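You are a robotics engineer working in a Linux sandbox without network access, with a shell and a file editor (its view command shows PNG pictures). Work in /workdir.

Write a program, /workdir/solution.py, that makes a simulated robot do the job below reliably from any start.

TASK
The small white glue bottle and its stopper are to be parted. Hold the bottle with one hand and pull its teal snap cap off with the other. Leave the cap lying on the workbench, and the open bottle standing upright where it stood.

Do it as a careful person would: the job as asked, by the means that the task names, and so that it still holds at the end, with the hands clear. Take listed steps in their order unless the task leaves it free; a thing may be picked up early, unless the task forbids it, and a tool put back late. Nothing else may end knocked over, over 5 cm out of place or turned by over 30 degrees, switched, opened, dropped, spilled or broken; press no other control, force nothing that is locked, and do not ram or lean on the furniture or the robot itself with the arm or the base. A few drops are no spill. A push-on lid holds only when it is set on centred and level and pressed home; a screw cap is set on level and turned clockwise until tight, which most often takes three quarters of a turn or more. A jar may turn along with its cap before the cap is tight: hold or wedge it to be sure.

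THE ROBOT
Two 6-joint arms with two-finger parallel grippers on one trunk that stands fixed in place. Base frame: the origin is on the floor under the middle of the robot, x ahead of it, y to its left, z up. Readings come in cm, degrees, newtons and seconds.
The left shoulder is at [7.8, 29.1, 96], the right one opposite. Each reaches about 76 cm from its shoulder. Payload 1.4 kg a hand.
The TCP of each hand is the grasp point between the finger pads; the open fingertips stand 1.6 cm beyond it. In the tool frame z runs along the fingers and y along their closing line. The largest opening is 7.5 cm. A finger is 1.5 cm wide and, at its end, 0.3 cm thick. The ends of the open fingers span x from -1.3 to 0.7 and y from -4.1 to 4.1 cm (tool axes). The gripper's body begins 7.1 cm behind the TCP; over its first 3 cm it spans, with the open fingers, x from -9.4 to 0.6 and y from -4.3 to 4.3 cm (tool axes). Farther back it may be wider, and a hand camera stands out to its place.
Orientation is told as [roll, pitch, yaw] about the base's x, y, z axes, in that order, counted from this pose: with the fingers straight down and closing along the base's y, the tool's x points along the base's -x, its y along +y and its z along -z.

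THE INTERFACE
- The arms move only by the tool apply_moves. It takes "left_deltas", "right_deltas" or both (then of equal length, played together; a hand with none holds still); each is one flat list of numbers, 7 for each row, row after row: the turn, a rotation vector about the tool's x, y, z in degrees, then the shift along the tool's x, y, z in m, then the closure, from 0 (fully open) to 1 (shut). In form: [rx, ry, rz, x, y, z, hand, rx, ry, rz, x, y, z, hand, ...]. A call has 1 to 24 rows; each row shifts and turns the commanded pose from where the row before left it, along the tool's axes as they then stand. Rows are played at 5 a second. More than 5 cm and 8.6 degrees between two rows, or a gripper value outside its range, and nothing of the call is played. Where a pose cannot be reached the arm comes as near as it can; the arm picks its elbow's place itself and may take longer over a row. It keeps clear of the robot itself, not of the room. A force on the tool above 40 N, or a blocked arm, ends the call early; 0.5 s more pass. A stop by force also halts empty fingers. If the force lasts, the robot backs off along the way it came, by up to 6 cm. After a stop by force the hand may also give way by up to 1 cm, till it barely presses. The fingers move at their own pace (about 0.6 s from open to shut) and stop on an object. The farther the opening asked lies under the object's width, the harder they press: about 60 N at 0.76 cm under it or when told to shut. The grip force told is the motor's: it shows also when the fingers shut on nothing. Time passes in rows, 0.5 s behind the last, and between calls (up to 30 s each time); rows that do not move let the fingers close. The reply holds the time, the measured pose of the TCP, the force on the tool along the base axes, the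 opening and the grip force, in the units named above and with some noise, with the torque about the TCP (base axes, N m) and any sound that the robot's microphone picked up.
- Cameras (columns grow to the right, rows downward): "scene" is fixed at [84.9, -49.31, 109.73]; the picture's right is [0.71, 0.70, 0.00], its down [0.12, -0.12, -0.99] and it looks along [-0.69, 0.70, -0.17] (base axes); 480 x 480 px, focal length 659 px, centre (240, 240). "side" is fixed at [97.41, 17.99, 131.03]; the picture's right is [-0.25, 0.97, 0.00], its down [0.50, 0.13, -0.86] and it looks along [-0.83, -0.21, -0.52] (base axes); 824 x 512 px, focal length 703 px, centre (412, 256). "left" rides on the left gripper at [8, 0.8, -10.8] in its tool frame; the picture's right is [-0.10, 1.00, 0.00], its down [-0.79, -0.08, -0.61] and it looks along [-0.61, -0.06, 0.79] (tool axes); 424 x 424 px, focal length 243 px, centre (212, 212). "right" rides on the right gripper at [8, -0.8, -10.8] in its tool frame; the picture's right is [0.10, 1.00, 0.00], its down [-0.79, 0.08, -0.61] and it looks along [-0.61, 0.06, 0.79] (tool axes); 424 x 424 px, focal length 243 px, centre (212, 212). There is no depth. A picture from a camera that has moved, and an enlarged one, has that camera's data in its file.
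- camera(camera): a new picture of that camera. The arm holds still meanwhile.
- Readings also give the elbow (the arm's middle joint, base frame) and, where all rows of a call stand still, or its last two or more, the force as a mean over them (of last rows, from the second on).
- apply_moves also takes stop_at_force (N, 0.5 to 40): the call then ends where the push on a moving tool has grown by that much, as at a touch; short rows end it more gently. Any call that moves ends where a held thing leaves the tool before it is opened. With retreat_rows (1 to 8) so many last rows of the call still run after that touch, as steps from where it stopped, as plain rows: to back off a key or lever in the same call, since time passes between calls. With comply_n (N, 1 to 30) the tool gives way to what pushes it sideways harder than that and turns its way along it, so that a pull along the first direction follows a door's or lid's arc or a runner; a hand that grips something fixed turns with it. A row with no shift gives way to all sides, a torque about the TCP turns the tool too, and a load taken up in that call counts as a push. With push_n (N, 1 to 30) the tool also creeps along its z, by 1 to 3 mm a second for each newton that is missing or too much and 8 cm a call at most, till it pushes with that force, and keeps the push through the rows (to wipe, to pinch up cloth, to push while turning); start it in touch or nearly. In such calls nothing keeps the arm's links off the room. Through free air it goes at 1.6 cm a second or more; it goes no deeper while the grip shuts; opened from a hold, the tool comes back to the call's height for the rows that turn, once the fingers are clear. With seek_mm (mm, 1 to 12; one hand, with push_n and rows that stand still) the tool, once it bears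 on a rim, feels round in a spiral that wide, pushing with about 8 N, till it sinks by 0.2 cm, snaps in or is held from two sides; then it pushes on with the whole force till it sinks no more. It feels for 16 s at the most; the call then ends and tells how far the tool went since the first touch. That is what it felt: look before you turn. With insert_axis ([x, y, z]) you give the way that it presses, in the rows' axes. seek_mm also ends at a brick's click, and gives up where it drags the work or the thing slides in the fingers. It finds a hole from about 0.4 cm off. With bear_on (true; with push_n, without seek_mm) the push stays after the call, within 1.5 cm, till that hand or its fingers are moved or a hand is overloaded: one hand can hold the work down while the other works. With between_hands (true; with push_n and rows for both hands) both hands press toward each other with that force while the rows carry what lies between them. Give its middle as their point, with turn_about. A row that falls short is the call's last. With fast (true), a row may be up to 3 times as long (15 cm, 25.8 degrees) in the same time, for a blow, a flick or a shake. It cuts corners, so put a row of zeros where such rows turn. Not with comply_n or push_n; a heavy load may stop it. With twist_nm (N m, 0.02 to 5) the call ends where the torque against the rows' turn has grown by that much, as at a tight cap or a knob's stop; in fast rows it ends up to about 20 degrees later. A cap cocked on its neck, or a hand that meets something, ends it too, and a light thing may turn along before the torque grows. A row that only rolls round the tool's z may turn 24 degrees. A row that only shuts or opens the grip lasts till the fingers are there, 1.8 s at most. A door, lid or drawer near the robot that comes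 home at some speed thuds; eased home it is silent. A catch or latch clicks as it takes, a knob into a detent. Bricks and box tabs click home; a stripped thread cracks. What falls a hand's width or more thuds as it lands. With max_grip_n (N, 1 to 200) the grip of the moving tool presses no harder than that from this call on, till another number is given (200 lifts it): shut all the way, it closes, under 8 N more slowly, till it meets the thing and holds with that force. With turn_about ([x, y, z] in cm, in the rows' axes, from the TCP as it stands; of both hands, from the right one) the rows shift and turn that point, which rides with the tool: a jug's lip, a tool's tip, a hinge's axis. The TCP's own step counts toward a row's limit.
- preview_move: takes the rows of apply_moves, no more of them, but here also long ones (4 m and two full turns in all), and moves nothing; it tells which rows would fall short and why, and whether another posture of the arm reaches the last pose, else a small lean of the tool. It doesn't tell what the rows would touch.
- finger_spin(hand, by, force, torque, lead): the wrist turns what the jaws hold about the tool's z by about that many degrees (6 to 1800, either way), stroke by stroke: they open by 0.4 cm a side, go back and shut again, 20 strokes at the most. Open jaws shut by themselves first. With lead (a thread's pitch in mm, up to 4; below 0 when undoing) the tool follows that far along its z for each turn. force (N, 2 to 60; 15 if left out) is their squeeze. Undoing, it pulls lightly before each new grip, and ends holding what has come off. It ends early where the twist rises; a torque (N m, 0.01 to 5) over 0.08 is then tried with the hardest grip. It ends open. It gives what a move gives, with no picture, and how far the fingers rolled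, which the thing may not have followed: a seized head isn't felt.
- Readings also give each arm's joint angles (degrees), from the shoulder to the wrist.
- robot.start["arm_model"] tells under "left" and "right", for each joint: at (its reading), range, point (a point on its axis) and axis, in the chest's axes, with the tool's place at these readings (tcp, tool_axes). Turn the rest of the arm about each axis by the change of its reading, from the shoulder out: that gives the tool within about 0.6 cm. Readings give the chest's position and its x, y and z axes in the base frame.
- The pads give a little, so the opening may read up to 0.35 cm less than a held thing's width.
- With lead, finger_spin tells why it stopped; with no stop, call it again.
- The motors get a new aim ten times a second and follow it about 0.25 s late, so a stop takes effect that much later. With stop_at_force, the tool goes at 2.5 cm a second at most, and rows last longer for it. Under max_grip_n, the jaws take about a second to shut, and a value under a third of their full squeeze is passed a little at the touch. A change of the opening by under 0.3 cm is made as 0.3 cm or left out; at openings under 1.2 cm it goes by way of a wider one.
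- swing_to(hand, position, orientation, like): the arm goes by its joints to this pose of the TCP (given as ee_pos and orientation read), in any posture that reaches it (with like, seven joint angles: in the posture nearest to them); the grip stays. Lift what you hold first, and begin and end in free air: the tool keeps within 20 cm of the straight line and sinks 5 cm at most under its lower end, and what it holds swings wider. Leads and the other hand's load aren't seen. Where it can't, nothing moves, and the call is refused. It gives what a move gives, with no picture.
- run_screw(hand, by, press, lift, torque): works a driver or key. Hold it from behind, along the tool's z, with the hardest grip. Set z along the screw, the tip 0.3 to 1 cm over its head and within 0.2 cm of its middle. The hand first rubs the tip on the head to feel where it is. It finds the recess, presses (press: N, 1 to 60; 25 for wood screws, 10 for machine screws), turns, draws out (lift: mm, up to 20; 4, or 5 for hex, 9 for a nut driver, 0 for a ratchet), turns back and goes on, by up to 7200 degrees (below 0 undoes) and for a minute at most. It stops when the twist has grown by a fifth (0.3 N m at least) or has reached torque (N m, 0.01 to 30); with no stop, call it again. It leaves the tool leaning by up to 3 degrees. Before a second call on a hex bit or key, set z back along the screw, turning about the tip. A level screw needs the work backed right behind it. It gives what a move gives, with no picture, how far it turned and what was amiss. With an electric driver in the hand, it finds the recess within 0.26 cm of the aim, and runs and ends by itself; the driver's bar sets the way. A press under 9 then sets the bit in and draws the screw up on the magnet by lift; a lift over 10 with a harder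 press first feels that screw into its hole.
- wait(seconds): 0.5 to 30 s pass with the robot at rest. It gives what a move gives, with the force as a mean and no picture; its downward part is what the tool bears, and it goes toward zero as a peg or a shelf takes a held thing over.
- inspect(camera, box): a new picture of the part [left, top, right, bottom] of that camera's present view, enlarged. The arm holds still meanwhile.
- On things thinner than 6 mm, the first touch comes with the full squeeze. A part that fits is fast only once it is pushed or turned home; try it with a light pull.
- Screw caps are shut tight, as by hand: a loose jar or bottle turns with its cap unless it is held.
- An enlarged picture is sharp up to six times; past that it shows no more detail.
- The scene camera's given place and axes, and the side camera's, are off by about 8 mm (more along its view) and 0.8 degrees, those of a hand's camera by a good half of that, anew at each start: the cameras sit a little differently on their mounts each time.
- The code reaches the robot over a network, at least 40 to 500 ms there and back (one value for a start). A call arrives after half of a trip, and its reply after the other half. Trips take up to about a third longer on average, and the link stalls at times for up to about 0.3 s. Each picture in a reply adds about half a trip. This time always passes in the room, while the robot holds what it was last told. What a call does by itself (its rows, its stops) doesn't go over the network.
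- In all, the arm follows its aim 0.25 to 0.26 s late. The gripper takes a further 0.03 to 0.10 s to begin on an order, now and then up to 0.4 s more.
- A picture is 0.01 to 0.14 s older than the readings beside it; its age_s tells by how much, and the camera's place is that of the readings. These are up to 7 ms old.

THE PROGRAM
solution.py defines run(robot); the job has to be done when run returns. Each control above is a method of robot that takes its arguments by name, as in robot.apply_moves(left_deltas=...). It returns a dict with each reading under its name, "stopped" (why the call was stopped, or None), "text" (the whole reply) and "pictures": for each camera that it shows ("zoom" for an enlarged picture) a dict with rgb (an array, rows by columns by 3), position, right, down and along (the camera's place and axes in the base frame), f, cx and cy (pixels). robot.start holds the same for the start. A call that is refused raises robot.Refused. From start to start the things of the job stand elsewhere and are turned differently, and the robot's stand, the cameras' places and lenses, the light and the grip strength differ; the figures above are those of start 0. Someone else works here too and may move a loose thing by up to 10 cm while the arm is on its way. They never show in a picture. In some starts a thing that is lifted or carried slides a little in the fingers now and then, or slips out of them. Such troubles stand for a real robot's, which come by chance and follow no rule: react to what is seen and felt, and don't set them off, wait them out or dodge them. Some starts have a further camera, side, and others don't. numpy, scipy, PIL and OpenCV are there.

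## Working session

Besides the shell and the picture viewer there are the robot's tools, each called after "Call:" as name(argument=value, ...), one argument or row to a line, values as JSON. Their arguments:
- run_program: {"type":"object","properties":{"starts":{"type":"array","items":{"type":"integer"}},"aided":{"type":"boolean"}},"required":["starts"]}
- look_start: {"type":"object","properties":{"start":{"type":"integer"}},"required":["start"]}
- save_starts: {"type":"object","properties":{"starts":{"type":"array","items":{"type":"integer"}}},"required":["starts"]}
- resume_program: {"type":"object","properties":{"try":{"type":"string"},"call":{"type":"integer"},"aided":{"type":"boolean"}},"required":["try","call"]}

Start 0 reads:
clock: 0.0
left_ee_pos: [29.72, 15.18, 102.27]
left_orientation: [-0.6, 0.0, 0.0]
left_ft_force: [-0.2, 1.1, -0.8]
left_torque: [-0.01, -0.03, 0.02]
left_finger_gap: 7.51
left_finger_force: 0.1
left_joint angles: [27.5, 10.5, 0.0, 83.4, 85.8, 89.5, 27.5]
left_elbow: [12.0, 26.8, 122.01]
right_ee_pos: [29.7, -15.88, 102.52]
right_orientation: [0.3, -1.1, 0.1]
right_ft_force: [-0.2, -1.1, -0.8]
right_torque: [-0.01, 0.0, 0.0]
right_finger_gap: 7.51
right_finger_force: 0.0
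right_joint angles: [26.8, 9.1, 0.0, 84.2, 85.6, 90.2, 26.7]
right_elbow: [11.51, -27.19, 122.11]
chest position: [-0.0, 0.02, 96.0]
chest axes: [[1.0, -0.0002, 0.0], [0.0002, 1.0, 0.0], [0.0, 0.0, 1.0]]
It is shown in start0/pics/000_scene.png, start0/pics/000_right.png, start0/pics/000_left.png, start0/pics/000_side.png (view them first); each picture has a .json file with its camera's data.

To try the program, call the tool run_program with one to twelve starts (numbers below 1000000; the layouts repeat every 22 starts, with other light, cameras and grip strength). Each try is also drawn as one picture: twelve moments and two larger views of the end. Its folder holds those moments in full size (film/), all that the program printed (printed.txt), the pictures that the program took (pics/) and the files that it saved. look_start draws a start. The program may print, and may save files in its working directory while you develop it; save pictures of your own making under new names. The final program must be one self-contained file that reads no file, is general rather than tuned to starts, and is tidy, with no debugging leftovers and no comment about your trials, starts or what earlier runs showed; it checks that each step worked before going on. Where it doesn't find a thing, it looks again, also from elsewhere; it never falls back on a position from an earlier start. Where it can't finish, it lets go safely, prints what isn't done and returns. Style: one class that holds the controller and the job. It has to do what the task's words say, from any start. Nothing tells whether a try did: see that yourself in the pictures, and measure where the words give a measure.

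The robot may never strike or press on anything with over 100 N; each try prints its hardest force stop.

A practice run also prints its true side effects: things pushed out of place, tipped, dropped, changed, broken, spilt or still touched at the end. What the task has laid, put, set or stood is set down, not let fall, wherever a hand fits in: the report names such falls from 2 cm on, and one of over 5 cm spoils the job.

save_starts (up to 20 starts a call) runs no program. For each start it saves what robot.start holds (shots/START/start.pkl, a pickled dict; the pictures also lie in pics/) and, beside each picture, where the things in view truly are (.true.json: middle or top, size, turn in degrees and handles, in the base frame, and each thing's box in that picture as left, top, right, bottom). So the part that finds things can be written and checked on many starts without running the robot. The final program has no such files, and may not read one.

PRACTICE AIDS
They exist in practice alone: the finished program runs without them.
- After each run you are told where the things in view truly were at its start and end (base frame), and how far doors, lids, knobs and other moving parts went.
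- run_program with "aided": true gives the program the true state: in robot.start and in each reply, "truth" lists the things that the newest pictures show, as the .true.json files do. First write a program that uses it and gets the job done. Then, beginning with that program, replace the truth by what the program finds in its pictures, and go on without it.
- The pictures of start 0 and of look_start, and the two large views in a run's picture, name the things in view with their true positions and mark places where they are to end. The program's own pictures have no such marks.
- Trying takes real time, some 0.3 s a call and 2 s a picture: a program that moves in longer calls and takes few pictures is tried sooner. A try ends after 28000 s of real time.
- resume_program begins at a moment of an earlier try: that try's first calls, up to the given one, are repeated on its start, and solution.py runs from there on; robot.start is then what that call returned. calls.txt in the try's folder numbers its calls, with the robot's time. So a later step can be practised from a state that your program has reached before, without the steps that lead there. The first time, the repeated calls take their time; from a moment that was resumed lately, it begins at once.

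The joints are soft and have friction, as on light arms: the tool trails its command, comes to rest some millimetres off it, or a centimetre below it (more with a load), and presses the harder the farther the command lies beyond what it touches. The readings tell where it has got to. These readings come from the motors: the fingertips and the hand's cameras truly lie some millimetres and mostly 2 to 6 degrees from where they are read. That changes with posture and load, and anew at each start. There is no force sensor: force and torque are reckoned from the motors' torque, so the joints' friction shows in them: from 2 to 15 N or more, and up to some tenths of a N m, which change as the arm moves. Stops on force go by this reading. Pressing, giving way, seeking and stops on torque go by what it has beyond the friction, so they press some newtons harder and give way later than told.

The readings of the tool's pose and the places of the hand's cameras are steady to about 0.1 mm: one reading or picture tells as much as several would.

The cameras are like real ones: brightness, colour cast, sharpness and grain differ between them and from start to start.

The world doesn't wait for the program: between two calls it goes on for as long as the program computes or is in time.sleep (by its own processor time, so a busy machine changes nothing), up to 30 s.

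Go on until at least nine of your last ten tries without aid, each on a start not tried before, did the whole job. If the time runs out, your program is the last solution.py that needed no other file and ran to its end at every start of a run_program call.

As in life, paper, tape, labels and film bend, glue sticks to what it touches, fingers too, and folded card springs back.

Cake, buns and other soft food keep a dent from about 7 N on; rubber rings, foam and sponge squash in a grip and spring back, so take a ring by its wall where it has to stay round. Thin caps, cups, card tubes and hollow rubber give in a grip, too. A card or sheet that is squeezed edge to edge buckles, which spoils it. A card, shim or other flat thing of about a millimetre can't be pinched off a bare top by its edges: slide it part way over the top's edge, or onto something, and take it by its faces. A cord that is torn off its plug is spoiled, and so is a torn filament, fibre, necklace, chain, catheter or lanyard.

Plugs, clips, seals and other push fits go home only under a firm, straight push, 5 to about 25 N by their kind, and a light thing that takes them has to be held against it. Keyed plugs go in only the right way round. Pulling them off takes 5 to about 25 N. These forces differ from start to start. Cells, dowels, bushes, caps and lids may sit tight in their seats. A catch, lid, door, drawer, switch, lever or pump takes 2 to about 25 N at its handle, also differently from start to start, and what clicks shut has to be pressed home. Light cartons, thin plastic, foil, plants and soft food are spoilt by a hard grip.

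```bash
cd /workdir && ls -laR . | head -50 && for f in start0/pics/*.json; do echo $f; cat $f; echo; done; nproc; python3 -V; pip list 2>/dev/null
```

```text
.:
total 16
drwxr-xr-x  4 agent agent 4096 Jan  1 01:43 .
drwxr-xr-x 22 root  root  4096 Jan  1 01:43 ..
drwxr-xr-x  2 agent agent 4096 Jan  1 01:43 pics
drwxr-xr-x  3 agent agent 4096 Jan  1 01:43 start0

./pics:
total 8
drwxr-xr-x 2 agent agent 4096 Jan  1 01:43 .
drwxr-xr-x 4 agent agent 4096 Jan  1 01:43 ..

./start0:
total 12
drwxr-xr-x 3 agent agent 4096 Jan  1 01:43 .
drwxr-xr-x 4 agent agent 4096 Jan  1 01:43 ..
drwxr-xr-x 2 agent agent 4096 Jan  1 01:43 pics

./start0/pics:
total 1300
drwxr-xr-x 2 agent agent   4096 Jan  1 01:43 .
drwxr-xr-x 3 agent agent   4096 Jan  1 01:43 ..
-rw-r--r-- 1 agent agent    197 Jan  1  1970 000_left.json
-rw-r--r-- 1 agent agent 185306 Jan  1  1970 000_left.png
-rw-r--r-- 1 agent agent    195 Jan  1  1970 000_right.json
-rw-r--r-- 1 agent agent 249054 Jan  1  1970 000_right.png
-rw-r--r-- 1 agent agent    195 Jan  1  1970 000_scene.json
-rw-r--r-- 1 agent agent 342544 Jan  1  1970 000_scene.png
-rw-r--r-- 1 agent agent    195 Jan  1  1970 000_side.json
-rw-r--r-- 1 agent agent 522717 Jan  1  1970 000_side.png
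start0/pics/000_left.json
{"position": [21.78, 15.98, 113.08], "right": [0.098, 0.9952, -0.0093], "down": [0.7878, -0.0718, 0.6118], "along": [0.6082, -0.0673, -0.7909], "f": 243.0, "cx": 212.0, "cy": 212.0, "age_s": 0.047}
start0/pics/000_right.json
{"position": [21.55, -16.77, 113.19], "right": [-0.0992, 0.995, 0.0052], "down": [0.7764, 0.0741, 0.6259], "along": [0.6225, 0.0661, -0.7798], "f": 243.0, "cx": 212.0, "cy": 212.0, "age_s": 0.03}
start0/pics/000_scene.json
{"position": [84.9, -49.31, 109.73], "right": [0.7137, 0.7004, 0.0], "down": [0.1163, -0.1185, -0.9861], "along": [-0.6907, 0.7038, -0.1661], "f": 659.4, "cx": 240.0, "cy": 240.0, "age_s": 0.049}
start0/pics/000_side.json
{"position": [97.41, 17.99, 131.03], "right": [-0.2488, 0.9686, 0.0], "down": [0.5009, 0.1286, -0.8559], "along": [-0.829, -0.2129, -0.5171], "f": 703.4, "cx": 412.0, "cy": 256.0, "age_s": 0.078}
2
Python 3.13.15
```

View /workdir/start0/pics/000_scene.png

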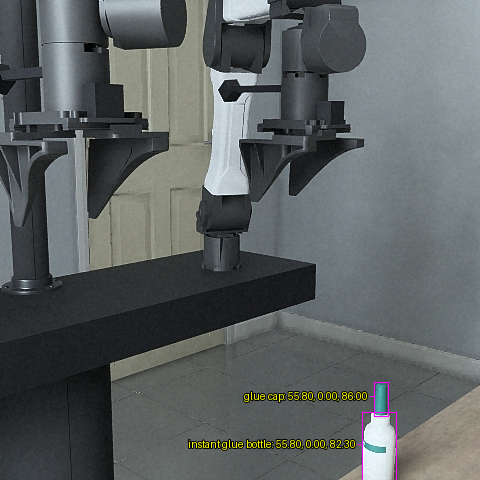

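View /workdir/start0/pics/000_side.png

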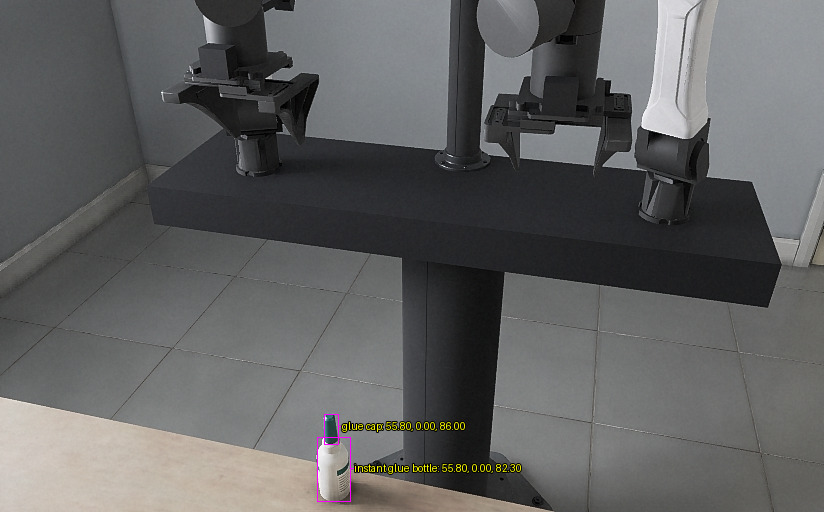

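View /workdir/start0/pics/000_left.png

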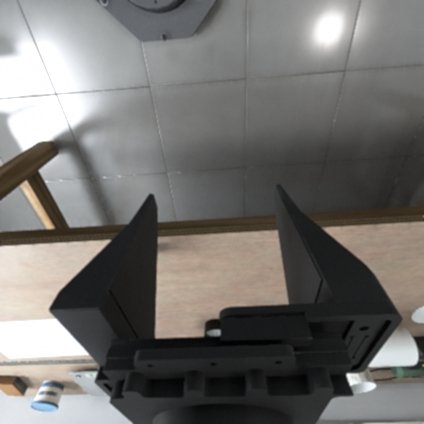

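View /workdir/start0/pics/000_right.png

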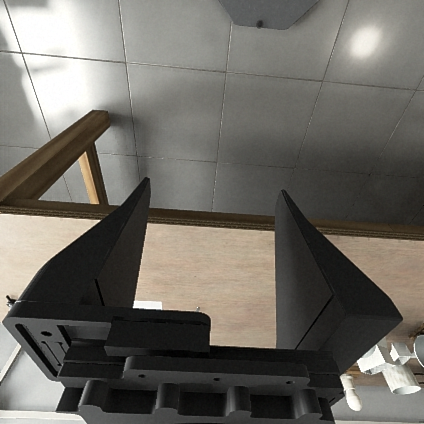

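Call:
save_starts(
  starts=[0,1,2,3,4,5,6,7,8,9,10,11,12,13,14,15,16,17,18,19],
)

```text
shots/0: start.pkl, pics/000_scene.true.json, pics/000_right.true.json, pics/000_left.true.json, pics/000_side.true.json
shots/1: start.pkl, pics/000_scene.true.json, pics/000_right.true.json, pics/000_left.true.json, pics/000_side.true.json
shots/2: start.pkl, pics/000_scene.true.json, pics/000_right.true.json, pics/000_left.true.json, pics/000_side.true.json
shots/3: start.pkl, pics/000_scene.true.json, pics/000_right.true.json, pics/000_left.true.json, pics/000_side.true.json
shots/4: start.pkl, pics/000_scene.true.json, pics/000_right.true.json, pics/000_left.true.json, pics/000_side.true.json
shots/5: start.pkl, pics/000_scene.true.json, pics/000_right.true.json, pics/000_left.true.json, pics/000_side.true.json
shots/6: start.pkl, pics/000_scene.true.json, pics/000_right.true.json, pics/000_left.true.json, pics/000_side.true.json
shots/7: start.pkl, pics/000_scene.true.json, pics/000_right.true.json, pics/000_left.true.json, pics/000_side.true.json
shots/8: start.pkl, pics/000_scene.true.json, pics/000_right.true.json, pics/000_left.true.json, pics/000_side.true.json
shots/9: start.pkl, pics/000_scene.true.json, pics/000_right.true.json, pics/000_left.true.json, pics/000_side.true.json
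shots/10: start.pkl, pics/000_scene.true.json, pics/000_right.true.json, pics/000_left.true.json, pics/000_side.true.json
shots/11: start.pkl, pics/000_scene.true.json, pics/000_right.true.json, pics/000_left.true.json, pics/000_side.true.json
shots/12: start.pkl, pics/000_scene.true.json, pics/000_right.true.json, pics/000_left.true.json, pics/000_side.true.json
shots/13: start.pkl, pics/000_scene.true.json, pics/000_right.true.json, pics/000_left.true.json, pics/000_side.true.json
shots/14: start.pkl, pics/000_scene.true.json, pics/000_right.true.json, pics/000_left.true.json, pics/000_side.true.json
shots/15: start.pkl, pics/000_scene.true.json, pics/000_right.true.json, pics/000_left.true.json, pics/000_side.true.json
shots/16: start.pkl, pics/000_scene.true.json, pics/000_right.true.json, pics/000_left.true.json, pics/000_side.true.json
shots/17: start.pkl, pics/000_scene.true.json, pics/000_right.true.json, pics/000_left.true.json, pics/000_side.true.json
shots/18: start.pkl, pics/000_scene.true.json, pics/000_right.true.json, pics/000_left.true.json, pics/000_side.true.json
shots/19: start.pkl, pics/000_scene.true.json, pics/000_right.true.json, pics/000_left.true.json, pics/000_side.true.json
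```

Call:
look_start(
  start=1,
)

```text
clock: 0.0
left_ee_pos: [24.88, 10.92, 102.26]
left_orientation: [-0.4, 0.2, -0.3]
left_ft_force: [-0.3, 0.6, 0.2]
left_torque: [-0.01, 0.01, 0.03]
left_finger_gap: 7.5
left_finger_force: 0.1
left_joint angles: [39.1, 6.9, 0.0, 87.6, 85.4, 89.6, 38.8]
left_elbow: [10.0, 26.7, 122.19]
right_ee_pos: [25.98, -8.56, 102.26]
right_orientation: [0.1, -0.3, 0.1]
right_ft_force: [-0.8, -0.1, -0.3]
right_torque: [-0.01, -0.02, 0.03]
right_finger_gap: 7.5
right_finger_force: 0.1
right_joint angles: [41.4, 12.1, 0.0, 81.4, 86.2, 90.1, 41.3]
right_elbow: [11.69, -25.0, 121.79]
chest position: [0.0, -0.01, 96.0]
chest axes: [[1.0, 0.0, 0.0], [0.0, 1.0, 0.0], [0.0, 0.0, 1.0]]
pictures: runs/002_start1/pics/000_scene.png, runs/002_start1/pics/000_right.png, runs/002_start1/pics/000_left.png, runs/002_start1/pics/000_side.png
```

Call:
save_starts(
  starts=[20,21,22,23,24,25,26,27,28,29,30,31,32,33,34,35,36,37,38,39],
)

```text
shots/20: start.pkl, pics/000_scene.true.json, pics/000_right.true.json, pics/000_left.true.json, pics/000_side.true.json
shots/21: start.pkl, pics/000_scene.true.json, pics/000_right.true.json, pics/000_left.true.json, pics/000_side.true.json
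shots/22: start.pkl, pics/000_scene.true.json, pics/000_right.true.json, pics/000_left.true.json, pics/000_side.true.json
shots/23: start.pkl, pics/000_scene.true.json, pics/000_right.true.json, pics/000_left.true.json, pics/000_side.true.json
shots/24: start.pkl, pics/000_scene.true.json, pics/000_right.true.json, pics/000_left.true.json, pics/000_side.true.json
shots/25: start.pkl, pics/000_scene.true.json, pics/000_right.true.json, pics/000_left.true.json, pics/000_side.true.json
shots/26: start.pkl, pics/000_scene.true.json, pics/000_right.true.json, pics/000_left.true.json, pics/000_side.true.json
shots/27: start.pkl, pics/000_scene.true.json, pics/000_right.true.json, pics/000_left.true.json, pics/000_side.true.json
shots/28: start.pkl, pics/000_scene.true.json, pics/000_right.true.json, pics/000_left.true.json, pics/000_side.true.json
shots/29: start.pkl, pics/000_scene.true.json, pics/000_right.true.json, pics/000_left.true.json, pics/000_side.true.json
shots/30: start.pkl, pics/000_scene.true.json, pics/000_right.true.json, pics/000_left.true.json, pics/000_side.true.json
shots/31: start.pkl, pics/000_scene.true.json, pics/000_right.true.json, pics/000_left.true.json, pics/000_side.true.json
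shots/32: start.pkl, pics/000_scene.true.json, pics/000_right.true.json, pics/000_left.true.json, pics/000_side.true.json
shots/33: start.pkl, pics/000_scene.true.json, pics/000_right.true.json, pics/000_left.true.json, pics/000_side.true.json
shots/34: start.pkl, pics/000_scene.true.json, pics/000_right.true.json, pics/000_left.true.json, pics/000_side.true.json
shots/35: start.pkl, pics/000_scene.true.json, pics/000_right.true.json, pics/000_left.true.json, pics/000_side.true.json
shots/36: start.pkl, pics/000_scene.true.json, pics/000_right.true.json, pics/000_left.true.json, pics/000_side.true.json
shots/37: start.pkl, pics/000_scene.true.json, pics/000_right.true.json, pics/000_left.true.json, pics/000_side.true.json
shots/38: start.pkl, pics/000_scene.true.json, pics/000_right.true.json, pics/000_left.true.json, pics/000_side.true.json
shots/39: start.pkl, pics/000_scene.true.json, pics/000_right.true.json, pics/000_left.true.json, pics/000_side.true.json
```

```bash
cd /workdir && ls shots/0 shots/0/pics; for f in shots/0/pics/*.true.json; do echo $f; cat $f; echo; done; python3 -c "
import pickle,pprint
d=pickle.load(open('shots/0/start.pkl','rb'))
for k,v in d.items():
    if k=='pictures':
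        for c,p in v.items(): print(c,{a:(b if a!='rgb' else b.shape) for a,b in p.items()})
    else: print(k,repr(v))
"; python3 -c "import cv2,scipy,numpy;print(cv2.__version__,scipy.__version__,numpy.__version__)"; python3 -c "import matplotlib"; free -g
```

```text
shots/0:
pics
start.pkl

shots/0/pics:
000_left.json
000_left.png
000_left.true.json
000_right.json
000_right.png
000_right.true.json
000_scene.json
000_scene.png
000_scene.true.json
000_side.json
000_side.png
000_side.true.json
shots/0/pics/000_left.true.json
{"time_s": 0.0, "things": [{"name": "instant glue bottle", "centre": [55.8, 0.0, 82.3], "size": [2.8, 2.8, 8.6], "yaw": -90.0, "tilt": 0, "foot_top_z": [78.0, 86.6]}, {"name": "glue cap", "centre": [55.8, 0.0, 86.0], "size": [1.4, 1.4, 2.8], "yaw": -90.0, "tilt": 0, "foot_top_z": [84.6, 87.4]}]}
shots/0/pics/000_right.true.json
{"time_s": 0.0, "things": [{"name": "instant glue bottle", "centre": [55.8, 0.0, 82.3], "size": [2.8, 2.8, 8.6], "yaw": -90.0, "tilt": 0, "foot_top_z": [78.0, 86.6]}, {"name": "glue cap", "centre": [55.8, 0.0, 86.0], "size": [1.4, 1.4, 2.8], "yaw": -90.0, "tilt": 0, "foot_top_z": [84.6, 87.4]}]}
shots/0/pics/000_scene.true.json
{"time_s": 0.0, "things": [{"name": "instant glue bottle", "centre": [55.8, 0.0, 82.3], "size": [2.8, 2.8, 8.6], "yaw": -90.0, "tilt": 0, "foot_top_z": [78.0, 86.6], "box": [362, 412, 396, 480]}, {"name": "glue cap", "centre": [55.8, 0.0, 86.0], "size": [1.4, 1.4, 2.8], "yaw": -90.0, "tilt": 0, "foot_top_z": [84.6, 87.4], "box": [374, 382, 388, 416]}]}
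shots/0/pics/000_side.true.json
{"time_s": 0.0, "things": [{"name": "instant glue bottle", "centre": [55.8, 0.0, 82.3], "size": [2.8, 2.8, 8.6], "yaw": -90.0, "tilt": 0, "foot_top_z": [78.0, 86.6], "box": [317, 437, 350, 501]}, {"name": "glue cap", "centre": [55.8, 0.0, 86.0], "size": [1.4, 1.4, 2.8], "yaw": -90.0, "tilt": 0, "foot_top_z": [84.6, 87.4], "box": [324, 414, 338, 444]}]}
stopped None
text 'clock: 0.0\nleft_ee_pos: [29.72, 15.18, 102.27]\nleft_orientation: [-0.6, 0.0, 0.0]\nleft_ft_force: [-0.2, 1.1, -0.8]\nleft_torque: [-0.01, -0.03, 0.02]\nleft_finger_gap: 7.51\nleft_finger_force: 0.1\nleft_joint angles: [27.5, 10.5, 0.0, 83.4, 85.8, 89.5, 27.5]\nleft_elbow: [12.0, 26.8, 122.01]\nright_ee_pos: [29.7, -15.88, 102.52]\nright_orientation: [0.3, -1.1, 0.1]\nright_ft_force: [-0.2, -1.1, -0.8]\nright_torque: [-0.01, 0.0, 0.0]\nright_finger_gap: 7.51\nright_finger_force: 0.0\nright_joint angles: [26.8, 9.1, 0.0, 84.2, 85.6, 90.2, 26.7]\nright_elbow: [11.51, -27.19, 122.11]\nchest position: [-0.0, 0.02, 96.0]\nchest axes: [[1.0, -0.0002, 0.0], [0.0002, 1.0, 0.0], [0.0, 0.0, 1.0]]'
clock 0.0
left_ee_pos [29.72, 15.18, 102.27]
left_orientation [-0.6, 0.0, 0.0]
left_ft_force [-0.2, 1.1, -0.8]
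left_torque [-0.01, -0.03, 0.02]
left_finger_gap 7.51
left_finger_force 0.1
left_joint angles [27.5, 10.5, 0.0, 83.4, 85.8, 89.5, 27.5]
left_elbow [12.0, 26.8, 122.01]
right_ee_pos [29.7, -15.88, 102.52]
right_orientation [0.3, -1.1, 0.1]
right_ft_force [-0.2, -1.1, -0.8]
right_torque [-0.01, 0.0, 0.0]
right_finger_gap 7.51
right_finger_force 0.0
right_joint angles [26.8, 9.1, 0.0, 84.2, 85.6, 90.2, 26.7]
right_elbow [11.51, -27.19, 122.11]
chest position [-0.0, 0.02, 96.0]
chest axes [[1.0, -0.0002, 0.0], [0.0002, 1.0, 0.0], [0.0, 0.0, 1.0]]
scene {'position': array([ 84.9 , -49.31, 109.73]), 'right': array([0.7137, 0.7004, 0.    ]), 'down': array([ 0.1163, -0.1185, -0.9861]), 'along': array([-0.6907,  0.7038, -0.1661]), 'f': 659.4, 'cx': 240.0, 'cy': 240.0, 'age_s': 0.049, 'rgb': (480, 480, 3)}
right {'position': array([ 21.55, -16.77, 113.19]), 'right': array([-0.0992,  0.995 ,  0.0052]), 'down': array([0.7764, 0.0741, 0.6259]), 'along': array([ 0.6225,  0.0661, -0.7798]), 'f': 243.0, 'cx': 212.0, 'cy': 212.0, 'age_s': 0.03, 'rgb': (424, 424, 3)}
left {'position': array([ 21.78,  15.98, 113.08]), 'right': array([ 0.098 ,  0.9952, -0.0093]), 'down': array([ 0.7878, -0.0718,  0.6118]), 'along': array([ 0.6082, -0.0673, -0.7909]), 'f': 243.0, 'cx': 212.0, 'cy': 212.0, 'age_s': 0.047, 'rgb': (424, 424, 3)}
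side {'position': array([ 97.41,  17.99, 131.03]), 'right': array([-0.2488,  0.9686,  0.    ]), 'down': array([ 0.5009,  0.1286, -0.8559]), 'along': array([-0.829 , -0.2129, -0.5171]), 'f': 703.4, 'cx': 412.0, 'cy': 256.0, 'age_s': 0.078, 'rgb': (512, 824, 3)}
arm_model {'left': {'at': [27.54, 10.49, 0.0, 83.37, 85.84, 89.49, 27.54], 'range': [[-148.0, 173.0], [-88.0, 118.0], [0.0, 0.0], [2.0, 175.0], [-88.0, 88.0], [2.0, 178.0], [-118.0, 118.0]], 'point': [[6.0, 30.0, -4.09], [7.77, 29.07, 0.0], [7.77, 29.07, 0.0], [12.03, 26.85, 25.96], [34.07, 15.36, 30.3], [37.61, 13.52, 22.92], [34.11, 15.31, 19.37]], 'axis': [[0.0, 0.0, -1.0], [0.4623, 0.8867, 0.0], [0.0, 0.0, 0.0], [0.4623, 0.8867, 0.0], [0.4623, 0.8867, 0.0], [0.8867, -0.4623, 0.0053], [-0.0005, 0.0104, 0.9999]], 'slides': [False, False, False, False, False, False, False], 'tcp': [29.71, 15.17, 6.26], 'tool_axes': [[-1.0, 0.0001, -0.0005], [0.0001, 0.9999, -0.0104], [0.0005, -0.0104, -0.9999]]}, 'right': {'at': [26.82, 9.15, 0.0, 84.16, 85.6, 90.18, 26.69], 'range': [[-148.0, 173.0], [-88.0, 118.0], [0.0, 0.0], [2.0, 175.0], [-88.0, 88.0], [2.0, 178.0], [-118.0, 118.0]], 'point': [[6.0, -30.0, -4.09], [7.78, -29.1, 0.0], [7.78, -29.1, 0.0], [11.53, -27.2, 26.06], [33.67, -16.01, 30.64], [37.32, -14.16, 23.32], [33.86, -15.93, 19.71]], 'axis': [[0.0, 0.0, 1.0], [-0.4512, 0.8924, 0.0], [0.0, 0.0, 0.0], [-0.4512, 0.8924, 0.0], [-0.4512, 0.8924, 0.0], [-0.8923, -0.4511, -0.0191], [0.0185, 0.0057, -0.9998]], 'slides': [False, False, False, False, False, False, False], 'tcp': [29.7, -15.86, 6.53], 'tool_axes': [[-0.9998, -0.0023, -0.0185], [-0.0024, 1.0, 0.0057], [0.0185, 0.0057, -0.9998]]}}
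4.12.0 1.16.1 2.3.5
               total        used        free      shared  buff/cache   available
Mem:               3           0           3           0           0           3
Swap:              0           0           0Traceback (most recent call last):
  File "<string>", line 1, in <module>
    import matplotlib
ModuleNotFoundError: No module named 'matplotlib'
```

```bash
cd /workdir && cat > ov.py <<'E'
import pickle,json,numpy as np,cv2
for s in range(40):
    d=pickle.load(open(f'shots/{s}/start.pkl','rb'))
    t=json.load(open(f'shots/{s}/pics/000_scene.true.json'))
    ts=json.load(open(f'shots/{s}/pics/000_side.true.json')) if 'side' in d['pictures'] else None
    print(s,list(d['pictures']),[(x['name'],x['centre'],x['size'],x['yaw'],x['foot_top_z'],x.get('box')) for x in t['things']])
    print('    ',d['left_ee_pos'],d['right_ee_pos'],d['chest position'],d['pictures']['scene']['position'],d['pictures']['scene']['f'],d['pictures']['side']['position'],d['pictures']['side']['f'],d['pictures']['left']['f'],d['pictures']['right']['f'], [x.get('box') for x in ts['things']])
for cam,sz,n in(('scene',(320,320),5),('side',(412,256),4)):
  for part in range(2):
    ims=[]
    for s in range(20*part,20*part+20):
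        d=pickle.load(open(f'shots/{s}/start.pkl','rb'))
        im=cv2.resize(d['pictures'][cam]['rgb'][...,::-1].copy(),sz,interpolation=cv2.INTER_AREA)
        cv2.putText(im,str(s),(5,20),0,.7,(0,255,255),2)
        ims.append(im)
    cv2.imwrite(f'pics/m_{cam}{part}.png',np.vstack([np.hstack(ims[i:i+n]) for i in range(0,20,n)]))
E
python3 ov.py
```

```text
0 ['scene', 'right', 'left', 'side'] [('instant glue bottle', [55.8, 0.0, 82.3], [2.8, 2.8, 8.6], -90.0, [78.0, 86.6], [362, 412, 396, 480]), ('glue cap', [55.8, 0.0, 86.0], [1.4, 1.4, 2.8], -90.0, [84.6, 87.4], [374, 382, 388, 416])]
     [29.72, 15.18, 102.27] [29.7, -15.88, 102.52] [-0.0, 0.02, 96.0] [ 84.9  -49.31 109.73] 659.4 [ 97.41  17.99 131.03] 703.4 243.0 243.0 [[317, 437, 350, 501], [324, 414, 338, 444]]
1 ['scene', 'right', 'left', 'side'] [('instant glue bottle', [61.7, 5.0, 82.3], [2.8, 2.8, 8.6], -90.0, [78.0, 86.6], [267, 436, 300, 480]), ('glue cap', [61.7, 5.0, 86.0], [1.4, 1.4, 2.8], -90.0, [84.6, 87.4], [277, 410, 291, 442])]
     [24.88, 10.92, 102.26] [25.98, -8.56, 102.26] [0.0, -0.01, 96.0] [108.2    0.25 123.99] 659.4 [ 46.74  46.08 151.06] 703.4 243.0 243.0 [[291, 357, 320, 401], [294, 344, 307, 365]]
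2 ['scene', 'right', 'left', 'side'] [('instant glue bottle', [62.0, 8.8, 82.3], [2.8, 2.8, 8.6], -90.0, [78.0, 86.6], [342, 337, 362, 379]), ('glue cap', [62.0, 8.8, 86.0], [1.4, 1.4, 2.8], -90.0, [84.6, 87.4], [350, 321, 358, 340])]
     [31.99, 23.32, 102.21] [25.9, -8.9, 102.2] [-0.0, -0.0, 95.98] [112.86 -60.55 137.9 ] 659.4 [ 80.54  -8.98 155.58] 703.4 243.0 243.0 [[457, 402, 485, 440], [467, 395, 479, 414]]
3 ['scene', 'right', 'left', 'side'] [('instant glue bottle', [67.0, -13.0, 82.3], [2.8, 2.8, 8.6], -90.0, [78.0, 86.6], [336, 421, 371, 480]), ('glue cap', [67.0, -13.0, 86.0], [1.4, 1.4, 2.8], -90.0, [84.6, 87.4], [347, 389, 362, 425])]
     [26.7, 5.98, 102.23] [31.24, -24.11, 102.26] [0.01, -0.01, 96.0] [107.1  -44.56 109.6 ] 617.7 [100.68  12.38 139.45] 703.4 243.0 243.0 [[275, 439, 309, 497], [279, 421, 294, 449]]
4 ['scene', 'right', 'left', 'side'] [('instant glue bottle', [62.0, -8.6, 82.3], [2.8, 2.8, 8.6], -90.0, [78.0, 86.6], [156, 418, 189, 480]), ('glue cap', [62.0, -8.6, 86.0], [1.4, 1.4, 2.8], -90.0, [84.6, 87.4], [164, 389, 178, 423])]
     [26.18, 7.34, 102.32] [28.96, -16.31, 102.25] [0.01, -0.0, 96.0] [110.71   1.94 116.57] 655.8 [ 79.09 -37.88 148.2 ] 703.4 243.0 243.0 [[466, 423, 496, 469], [478, 410, 491, 433]]
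5 ['scene', 'right', 'left', 'side'] [('instant glue bottle', [67.0, -11.3, 82.3], [2.8, 2.8, 8.6], -90.0, [78.0, 86.6], [327, 422, 361, 480]), ('glue cap', [67.0, -11.3, 86.0], [1.4, 1.4, 2.8], -90.0, [84.6, 87.4], [339, 396, 354, 429])]
     [30.56, 30.01, 102.2] [27.72, -18.67, 102.2] [-0.0, -0.0, 96.02] [100.48 -44.54 121.51] 659.4 [ 13.13 -39.43 149.31] 703.4 243.0 243.0 [[586, 290, 616, 334], [602, 275, 616, 296]]
6 ['scene', 'right', 'left', 'side'] [('instant glue bottle', [60.3, 0.0, 82.3], [2.8, 2.8, 8.6], -90.0, [78.0, 86.6], [394, 416, 427, 480]), ('glue cap', [60.3, 0.0, 86.0], [1.4, 1.4, 2.8], -90.0, [84.6, 87.4], [406, 389, 420, 421])]
     [30.11, 14.3, 102.28] [25.37, -10.3, 102.22] [-0.02, 0.01, 96.01] [ 80.36 -51.99 117.65] 659.4 [ 81.33  18.68 153.14] 703.4 243.0 243.0 [[345, 426, 374, 466], [351, 417, 363, 437]]
7 ['scene', 'right', 'left', 'side'] [('instant glue bottle', [72.0, -9.6, 82.3], [2.8, 2.8, 8.6], -90.0, [78.0, 86.6], [130, 406, 162, 471])]
     [25.85, 8.35, 102.28] [28.15, -17.8, 102.2] [0.0, -0.01, 95.99] [115.45   7.97 126.65] 659.4 [ 76.27 -45.49 152.93] 703.4 243.0 243.0 [[551, 398, 584, 441]]
8 ['scene', 'right', 'left', 'side'] [('instant glue bottle', [55.8, 5.0, 82.3], [2.8, 2.8, 8.6], -90.0, [78.0, 86.6], [119, 411, 152, 480]), ('glue cap', [55.8, 5.0, 86.0], [1.4, 1.4, 2.8], -90.0, [84.6, 87.4], [126, 385, 140, 416])]
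     [28.72, 16.82, 102.22] [25.79, -9.25, 102.23] [0.01, -0.0, 95.99] [ 94.68  36.1  121.15] 659.4 [110.92 -17.22 169.99] 703.4 243.0 243.0 [[465, 376, 486, 410], [473, 365, 482, 381]]
9 ['scene', 'right', 'left', 'side'] [('instant glue bottle', [67.0, 0.2, 82.3], [2.8, 2.8, 8.6], -90.0, [78.0, 86.6], [53, 389, 83, 452]), ('glue cap', [67.0, 0.2, 86.0], [1.4, 1.4, 2.8], -90.0, [84.6, 87.4], [60, 364, 72, 392])]
     [29.12, 15.97, 102.26] [30.06, -15.17, 102.57] [-0.01, 0.01, 96.0] [ 84.22  58.29 114.72] 590.0 [ 91.24 -41.1  134.32] 703.4 243.0 243.0 [[542, 430, 578, 492], [559, 410, 575, 439]]
10 ['scene', 'right', 'left', 'side'] [('instant glue bottle', [67.0, -5.3, 82.3], [2.8, 2.8, 8.6], -90.0, [78.0, 86.6], [111, 326, 131, 368])]
     [25.81, 8.37, 102.29] [25.06, -10.88, 102.21] [0.01, 0.0, 96.01] [109.44  73.18 139.43] 659.4 [ 92.15 -42.81 134.37] 703.4 243.0 243.0 [[519, 440, 555, 503]]
11 ['scene', 'right', 'left', 'side'] [('instant glue bottle', [62.0, -12.5, 82.3], [2.8, 2.8, 8.6], -90.0, [78.0, 86.6], [351, 427, 385, 480]), ('glue cap', [62.0, -12.5, 86.0], [1.4, 1.4, 2.8], -90.0, [84.6, 87.4], [364, 399, 378, 432])]
     [30.73, 29.78, 102.33] [30.13, -25.35, 102.24] [-0.01, -0.01, 96.02] [ 94.78 -54.95 114.7 ] 659.4 [105.46  20.41 144.21] 703.4 243.0 243.0 [[220, 401, 252, 453], [221, 385, 236, 409]]
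12 ['scene', 'right', 'left', 'side'] [('instant glue bottle', [62.0, -9.4, 82.3], [2.8, 2.8, 8.6], -90.0, [78.0, 86.6], [364, 421, 399, 480]), ('glue cap', [62.0, -9.4, 86.0], [1.4, 1.4, 2.8], -90.0, [84.6, 87.4], [376, 391, 390, 425])]
     [26.18, 6.95, 102.45] [30.55, -14.9, 102.53] [-0.0, -0.0, 96.0] [ 94.66 -51.03 108.88] 632.6 [ 85.85  27.46 143.38] 703.4 243.0 243.0 [[263, 414, 296, 466], [266, 398, 280, 423]]
13 ['scene', 'right', 'left', 'side'] [('instant glue bottle', [67.3, -5.0, 82.3], [2.8, 2.8, 8.6], -90.0, [78.0, 86.6], [131, 419, 164, 480]), ('glue cap', [67.3, -5.0, 86.0], [1.4, 1.4, 2.8], -90.0, [84.6, 87.4], [138, 394, 152, 426])]
     [24.99, 10.73, 102.25] [30.21, -14.33, 102.26] [-0.01, 0.0, 96.0] [111.47   9.67 125.37] 659.4 [ 65.79  41.84 151.39] 703.4 243.0 243.0 [[227, 369, 258, 414], [227, 357, 242, 379]]
14 ['scene', 'right', 'left', 'side'] [('instant glue bottle', [67.0, -17.9, 82.3], [2.8, 2.8, 8.6], -90.0, [78.0, 86.6], [58, 379, 87, 438]), ('glue cap', [67.0, -17.9, 86.0], [1.4, 1.4, 2.8], -90.0, [84.6, 87.4], [63, 356, 75, 382])]
     [30.62, 29.95, 102.23] [31.76, -23.33, 102.25] [-0.01, 0.0, 96.0] [124.08   6.94 116.68] 569.7 [ 74.38  58.82 146.01] 703.4 243.0 243.0 [[173, 360, 201, 406], [174, 345, 186, 366]]
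15 ['scene', 'right', 'left', 'side'] [('instant glue bottle', [67.0, -17.1, 82.3], [2.8, 2.8, 8.6], -90.0, [78.0, 86.6], [316, 420, 349, 480]), ('glue cap', [67.0, -17.1, 86.0], [1.4, 1.4, 2.8], -90.0, [84.6, 87.4], [328, 392, 342, 426])]
     [26.64, 6.17, 102.27] [30.0, -25.53, 102.21] [0.03, 0.02, 95.99] [106.12 -46.55 114.28] 626.3 [ 86.28  25.33 146.96] 703.4 243.0 243.0 [[227, 394, 260, 443], [228, 380, 243, 404]]
16 ['scene', 'right', 'left', 'side'] [('instant glue bottle', [62.0, 7.6, 82.3], [2.8, 2.8, 8.6], -90.0, [78.0, 86.6], [373, 412, 407, 480]), ('glue cap', [62.0, 7.6, 86.0], [1.4, 1.4, 2.8], -90.0, [84.6, 87.4], [386, 385, 400, 417])]
     [28.24, 17.53, 102.21] [26.06, -8.29, 102.22] [0.0, 0.01, 96.02] [ 98.85 -32.55 118.59] 659.4 [ 86.32  47.76 131.93] 703.4 243.0 243.0 [[256, 429, 292, 493], [261, 408, 276, 438]]
17 ['scene', 'right', 'left', 'side'] [('instant glue bottle', [72.0, 3.0, 82.3], [2.8, 2.8, 8.6], -90.0, [78.0, 86.6], [97, 426, 130, 480])]
     [28.91, 16.47, 102.24] [25.55, -9.72, 102.27] [0.01, -0.02, 96.02] [114.2   32.16 112.04] 631.6 [ 69.66 -37.69 155.27] 703.4 243.0 243.0 [[583, 362, 616, 404]]
18 ['scene', 'right', 'left', 'side'] [('instant glue bottle', [59.6, 5.0, 82.3], [2.8, 2.8, 8.6], -90.0, [78.0, 86.6], [130, 433, 164, 480]), ('glue cap', [59.6, 5.0, 86.0], [1.4, 1.4, 2.8], -90.0, [84.6, 87.4], [139, 401, 153, 436])]
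     [28.78, 17.12, 102.23] [26.37, -6.7, 102.28] [-0.01, 0.02, 96.02] [106.27  27.69 108.7 ] 627.4 [ 73.61 -31.04 147.38] 703.4 243.0 243.0 [[517, 408, 550, 456], [533, 395, 547, 418]]
19 ['scene', 'right', 'left', 'side'] [('instant glue bottle', [67.0, 3.4, 82.3], [2.8, 2.8, 8.6], -90.0, [78.0, 86.6], [90, 429, 124, 480])]
     [25.41, 10.19, 102.22] [26.1, -8.17, 102.23] [-0.01, 0.0, 95.99] [100.04  45.94 109.47] 641.0 [ 21.18  56.51 133.94] 703.4 243.0 243.0 [[307, 375, 333, 428]]
20 ['scene', 'right', 'left', 'side'] [('instant glue bottle', [72.0, -8.1, 82.3], [2.8, 2.8, 8.6], -90.0, [78.0, 86.6], [407, 393, 438, 461])]
     [26.07, 8.54, 102.27] [27.37, -19.02, 102.2] [-0.01, -0.02, 96.01] [ 91.56 -62.15 111.38] 590.9 [ 13.02  59.64 176.62] 703.4 243.0 243.0 [[281, 270, 299, 301]]
21 ['scene', 'right', 'left', 'side'] [('instant glue bottle', [62.0, -17.1, 82.3], [2.8, 2.8, 8.6], -90.0, [78.0, 86.6], [77, 406, 110, 474]), ('glue cap', [62.0, -17.1, 86.0], [1.4, 1.4, 2.8], -90.0, [84.6, 87.4], [83, 381, 97, 412])]
     [30.61, 29.78, 102.24] [27.8, -18.22, 102.22] [-0.0, -0.0, 95.99] [117.37 -11.51 120.12] 659.4 [ 13.46  65.2  188.33] 703.4 243.0 243.0 [[358, 216, 373, 244], [361, 207, 368, 220]]
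22 ['scene', 'right', 'left', 'side'] [('instant glue bottle', [55.8, 0.0, 82.3], [2.8, 2.8, 8.6], -90.0, [78.0, 86.6], [114, 406, 146, 472]), ('glue cap', [55.8, 0.0, 86.0], [1.4, 1.4, 2.8], -90.0, [84.6, 87.4], [120, 381, 133, 412])]
     [25.67, 9.44, 102.26] [24.93, -11.25, 102.2] [-0.0, -0.0, 96.0] [ 87.54  40.12 122.28] 659.4 [120.23 -40.77 148.3 ] 703.4 243.0 243.0 [[473, 364, 494, 407], [481, 348, 489, 368]]
23 ['scene', 'right', 'left', 'side'] [('instant glue bottle', [61.7, 5.0, 82.3], [2.8, 2.8, 8.6], -90.0, [78.0, 86.6], [77, 433, 111, 480]), ('glue cap', [61.7, 5.0, 86.0], [1.4, 1.4, 2.8], -90.0, [84.6, 87.4], [85, 404, 99, 438])]
     [28.14, 17.92, 102.21] [24.92, -11.35, 102.2] [-0.0, 0.0, 96.0] [ 90.96  51.22 112.07] 658.9 [ 98.21 -14.   137.63] 703.4 243.0 243.0 [[494, 444, 527, 502], [508, 425, 522, 453]]
24 ['scene', 'right', 'left', 'side'] [('instant glue bottle', [62.0, 8.8, 82.3], [2.8, 2.8, 8.6], -90.0, [78.0, 86.6], [73, 402, 106, 473]), ('glue cap', [62.0, 8.8, 86.0], [1.4, 1.4, 2.8], -90.0, [84.6, 87.4], [79, 376, 93, 407])]
     [29.7, 15.3, 102.27] [26.47, -6.33, 102.23] [-0.0, -0.01, 96.0] [ 78.26  61.58 117.52] 659.4 [ 95.25  -9.   143.41] 703.4 243.0 243.0 [[478, 433, 510, 485], [491, 418, 505, 443]]
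25 ['scene', 'right', 'left', 'side'] [('instant glue bottle', [67.0, -13.0, 82.3], [2.8, 2.8, 8.6], -90.0, [78.0, 86.6], [50, 360, 73, 410]), ('glue cap', [67.0, -13.0, 86.0], [1.4, 1.4, 2.8], -90.0, [84.6, 87.4], [55, 341, 64, 362])]
     [30.64, 29.82, 102.22] [31.4, -23.9, 102.25] [-0.01, -0.02, 96.0] [115.5   40.78 111.24] 517.4 [ 16.75 -46.91 148.25] 703.4 243.0 243.0 [[586, 307, 616, 353], [602, 292, 616, 314]]
26 ['scene', 'right', 'left', 'side'] [('instant glue bottle', [62.0, -8.6, 82.3], [2.8, 2.8, 8.6], -90.0, [78.0, 86.6], [114, 395, 146, 458]), ('glue cap', [62.0, -8.6, 86.0], [1.4, 1.4, 2.8], -90.0, [84.6, 87.4], [120, 372, 133, 401])]
     [26.57, 5.81, 102.3] [28.86, -17.19, 102.52] [0.01, -0.0, 96.02] [ 97.58  28.52 125.7 ] 659.4 [ 73.57 -58.14 132.15] 703.4 243.0 243.0 [[491, 400, 522, 461], [503, 379, 516, 407]]
27 ['scene', 'right', 'left', 'side'] [('instant glue bottle', [67.0, -11.3, 82.3], [2.8, 2.8, 8.6], -90.0, [78.0, 86.6], [51, 327, 71, 368]), ('glue cap', [67.0, -11.3, 86.0], [1.4, 1.4, 2.8], -90.0, [84.6, 87.4], [54, 311, 62, 329])]
     [30.58, 30.12, 102.17] [27.46, -18.96, 102.2] [-0.01, -0.01, 96.0] [ 75.93  71.93 123.81] 531.1 [111.05 -16.05 135.93] 703.4 243.0 243.0 [[338, 440, 370, 501], [345, 420, 359, 449]]
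28 ['scene', 'right', 'left', 'side'] [('instant glue bottle', [60.3, 0.0, 82.3], [2.8, 2.8, 8.6], -90.0, [78.0, 86.6], [121, 437, 153, 480]), ('glue cap', [60.3, 0.0, 86.0], [1.4, 1.4, 2.8], -90.0, [84.6, 87.4], [128, 410, 142, 443])]
     [25.09, 10.61, 102.24] [24.85, -11.47, 102.18] [0.01, -0.01, 96.01] [100.64  30.39 118.73] 659.4 [ 92.73 -32.62 133.01] 703.4 243.0 243.0 [[518, 437, 553, 500], [533, 416, 548, 445]]
29 ['scene', 'right', 'left', 'side'] [('instant glue bottle', [72.0, -9.6, 82.3], [2.8, 2.8, 8.6], -90.0, [78.0, 86.6], [69, 439, 104, 480])]
     [26.06, 7.53, 102.31] [28.59, -17.46, 102.2] [0.01, 0.01, 95.99] [113.04  28.37 109.56] 659.4 [ 31.86 -60.27 142.37] 703.4 243.0 243.0 [[498, 364, 523, 413]]
30 ['scene', 'right', 'left', 'side'] [('instant glue bottle', [55.8, 5.0, 82.3], [2.8, 2.8, 8.6], -90.0, [78.0, 86.6], [364, 390, 397, 460]), ('glue cap', [55.8, 5.0, 86.0], [1.4, 1.4, 2.8], -90.0, [84.6, 87.4], [377, 363, 391, 394])]
     [27.85, 18.22, 102.18] [25.8, -9.22, 102.25] [0.0, 0.01, 95.99] [ 87.35 -41.24 114.3 ] 659.4 [ 66.81  35.74 151.46] 703.4 243.0 243.0 [[310, 404, 340, 447], [314, 393, 328, 414]]
31 ['scene', 'right', 'left', 'side'] [('instant glue bottle', [67.0, 0.2, 82.3], [2.8, 2.8, 8.6], -90.0, [78.0, 86.6], [351, 417, 385, 480]), ('glue cap', [67.0, 0.2, 86.0], [1.4, 1.4, 2.8], -90.0, [84.6, 87.4], [364, 391, 378, 423])]
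     [29.09, 16.03, 102.25] [30.01, -15.28, 102.57] [0.01, -0.01, 95.99] [108.32 -26.96 121.26] 659.4 [ 96.21  32.38 138.71] 703.4 243.0 243.0 [[261, 437, 296, 495], [265, 419, 280, 446]]
32 ['scene', 'right', 'left', 'side'] [('instant glue bottle', [67.0, -5.3, 82.3], [2.8, 2.8, 8.6], -90.0, [78.0, 86.6], [373, 382, 405, 445]), ('glue cap', [67.0, -5.3, 86.0], [1.4, 1.4, 2.8], -90.0, [84.6, 87.4], [387, 359, 400, 388])]
     [24.89, 11.25, 102.22] [29.18, -16.06, 102.24] [0.01, 0.01, 96.0] [ 85.65 -56.26 123.68] 631.4 [101.92  23.96 134.05] 703.4 243.0 243.0 [[275, 433, 309, 495], [279, 413, 294, 442]]
33 ['scene', 'right', 'left', 'side'] [('instant glue bottle', [62.0, -12.5, 82.3], [2.8, 2.8, 8.6], -90.0, [78.0, 86.6], [343, 419, 377, 480]), ('glue cap', [62.0, -12.5, 86.0], [1.4, 1.4, 2.8], -90.0, [84.6, 87.4], [357, 394, 372, 426])]
     [27.36, 4.96, 102.29] [30.82, -24.53, 102.23] [-0.0, -0.01, 95.99] [ 86.96 -57.71 122.02] 659.4 [ 66.29  35.38 146.12] 703.4 243.0 243.0 [[239, 374, 270, 423], [241, 359, 255, 383]]
34 ['scene', 'right', 'left', 'side'] [('instant glue bottle', [62.0, -9.4, 82.3], [2.8, 2.8, 8.6], -90.0, [78.0, 86.6], [129, 403, 161, 472]), ('glue cap', [62.0, -9.4, 86.0], [1.4, 1.4, 2.8], -90.0, [84.6, 87.4], [136, 379, 150, 410])]
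     [25.91, 8.44, 102.18] [28.0, -18.23, 102.12] [-0.02, 0.01, 96.01] [106.21  11.44 123.69] 659.4 [ 72.12 -42.9  149.87] 703.4 243.0 243.0 [[517, 415, 550, 459], [533, 403, 548, 425]]
35 ['scene', 'right', 'left', 'side'] [('instant glue bottle', [67.3, -5.0, 82.3], [2.8, 2.8, 8.6], -90.0, [78.0, 86.6], [92, 393, 124, 456])]
     [24.74, 11.24, 102.24] [24.77, -11.29, 102.27] [0.02, -0.01, 96.01] [103.05  33.56 126.15] 659.4 [ 51.4  -52.5  147.29] 703.4 243.0 243.0 [[506, 366, 535, 414]]
36 ['scene', 'right', 'left', 'side'] [('instant glue bottle', [67.0, -17.9, 82.3], [2.8, 2.8, 8.6], -90.0, [78.0, 86.6], [125, 408, 156, 470]), ('glue cap', [67.0, -17.9, 86.0], [1.4, 1.4, 2.8], -90.0, [84.6, 87.4], [130, 386, 143, 414])]
     [30.6, 29.94, 102.22] [31.9, -27.01, 102.24] [-0.01, -0.01, 95.99] [119.82 -18.68 126.97] 649.3 [  8.64 -54.69 188.76] 703.4 243.0 243.0 [[545, 271, 565, 298], [556, 262, 565, 276]]
37 ['scene', 'right', 'left', 'side'] [('instant glue bottle', [67.0, -17.1, 82.3], [2.8, 2.8, 8.6], -90.0, [78.0, 86.6], [53, 374, 79, 429]), ('glue cap', [67.0, -17.1, 86.0], [1.4, 1.4, 2.8], -90.0, [84.6, 87.4], [59, 352, 69, 376])]
     [30.6, 30.12, 102.25] [29.44, -26.16, 102.2] [-0.01, -0.01, 96.01] [124.28  18.13 112.51] 545.2 [ 83.29  54.44 145.94] 703.4 243.0 243.0 [[167, 365, 195, 411], [167, 349, 180, 370]]
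38 ['scene', 'right', 'left', 'side'] [('instant glue bottle', [62.0, 7.6, 82.3], [2.8, 2.8, 8.6], -90.0, [78.0, 86.6], [354, 405, 388, 480]), ('glue cap', [62.0, 7.6, 86.0], [1.4, 1.4, 2.8], -90.0, [84.6, 87.4], [366, 376, 380, 409])]
     [28.51, 17.46, 102.15] [26.21, -7.15, 102.29] [0.01, -0.01, 95.98] [101.3  -30.52 113.5 ] 659.4 [ 81.73  39.88 144.82] 703.4 243.0 243.0 [[274, 432, 307, 482], [277, 418, 292, 442]]
39 ['scene', 'right', 'left', 'side'] [('instant glue bottle', [72.0, 3.0, 82.3], [2.8, 2.8, 8.6], -90.0, [78.0, 86.6], [394, 404, 429, 478])]
     [28.88, 16.4, 102.24] [26.41, -7.2, 102.25] [-0.0, 0.01, 96.0] [ 99.82 -45.66 112.91] 651.2 [ 64.47  59.38 142.68] 703.4 243.0 243.0 [[288, 373, 316, 423]]
```

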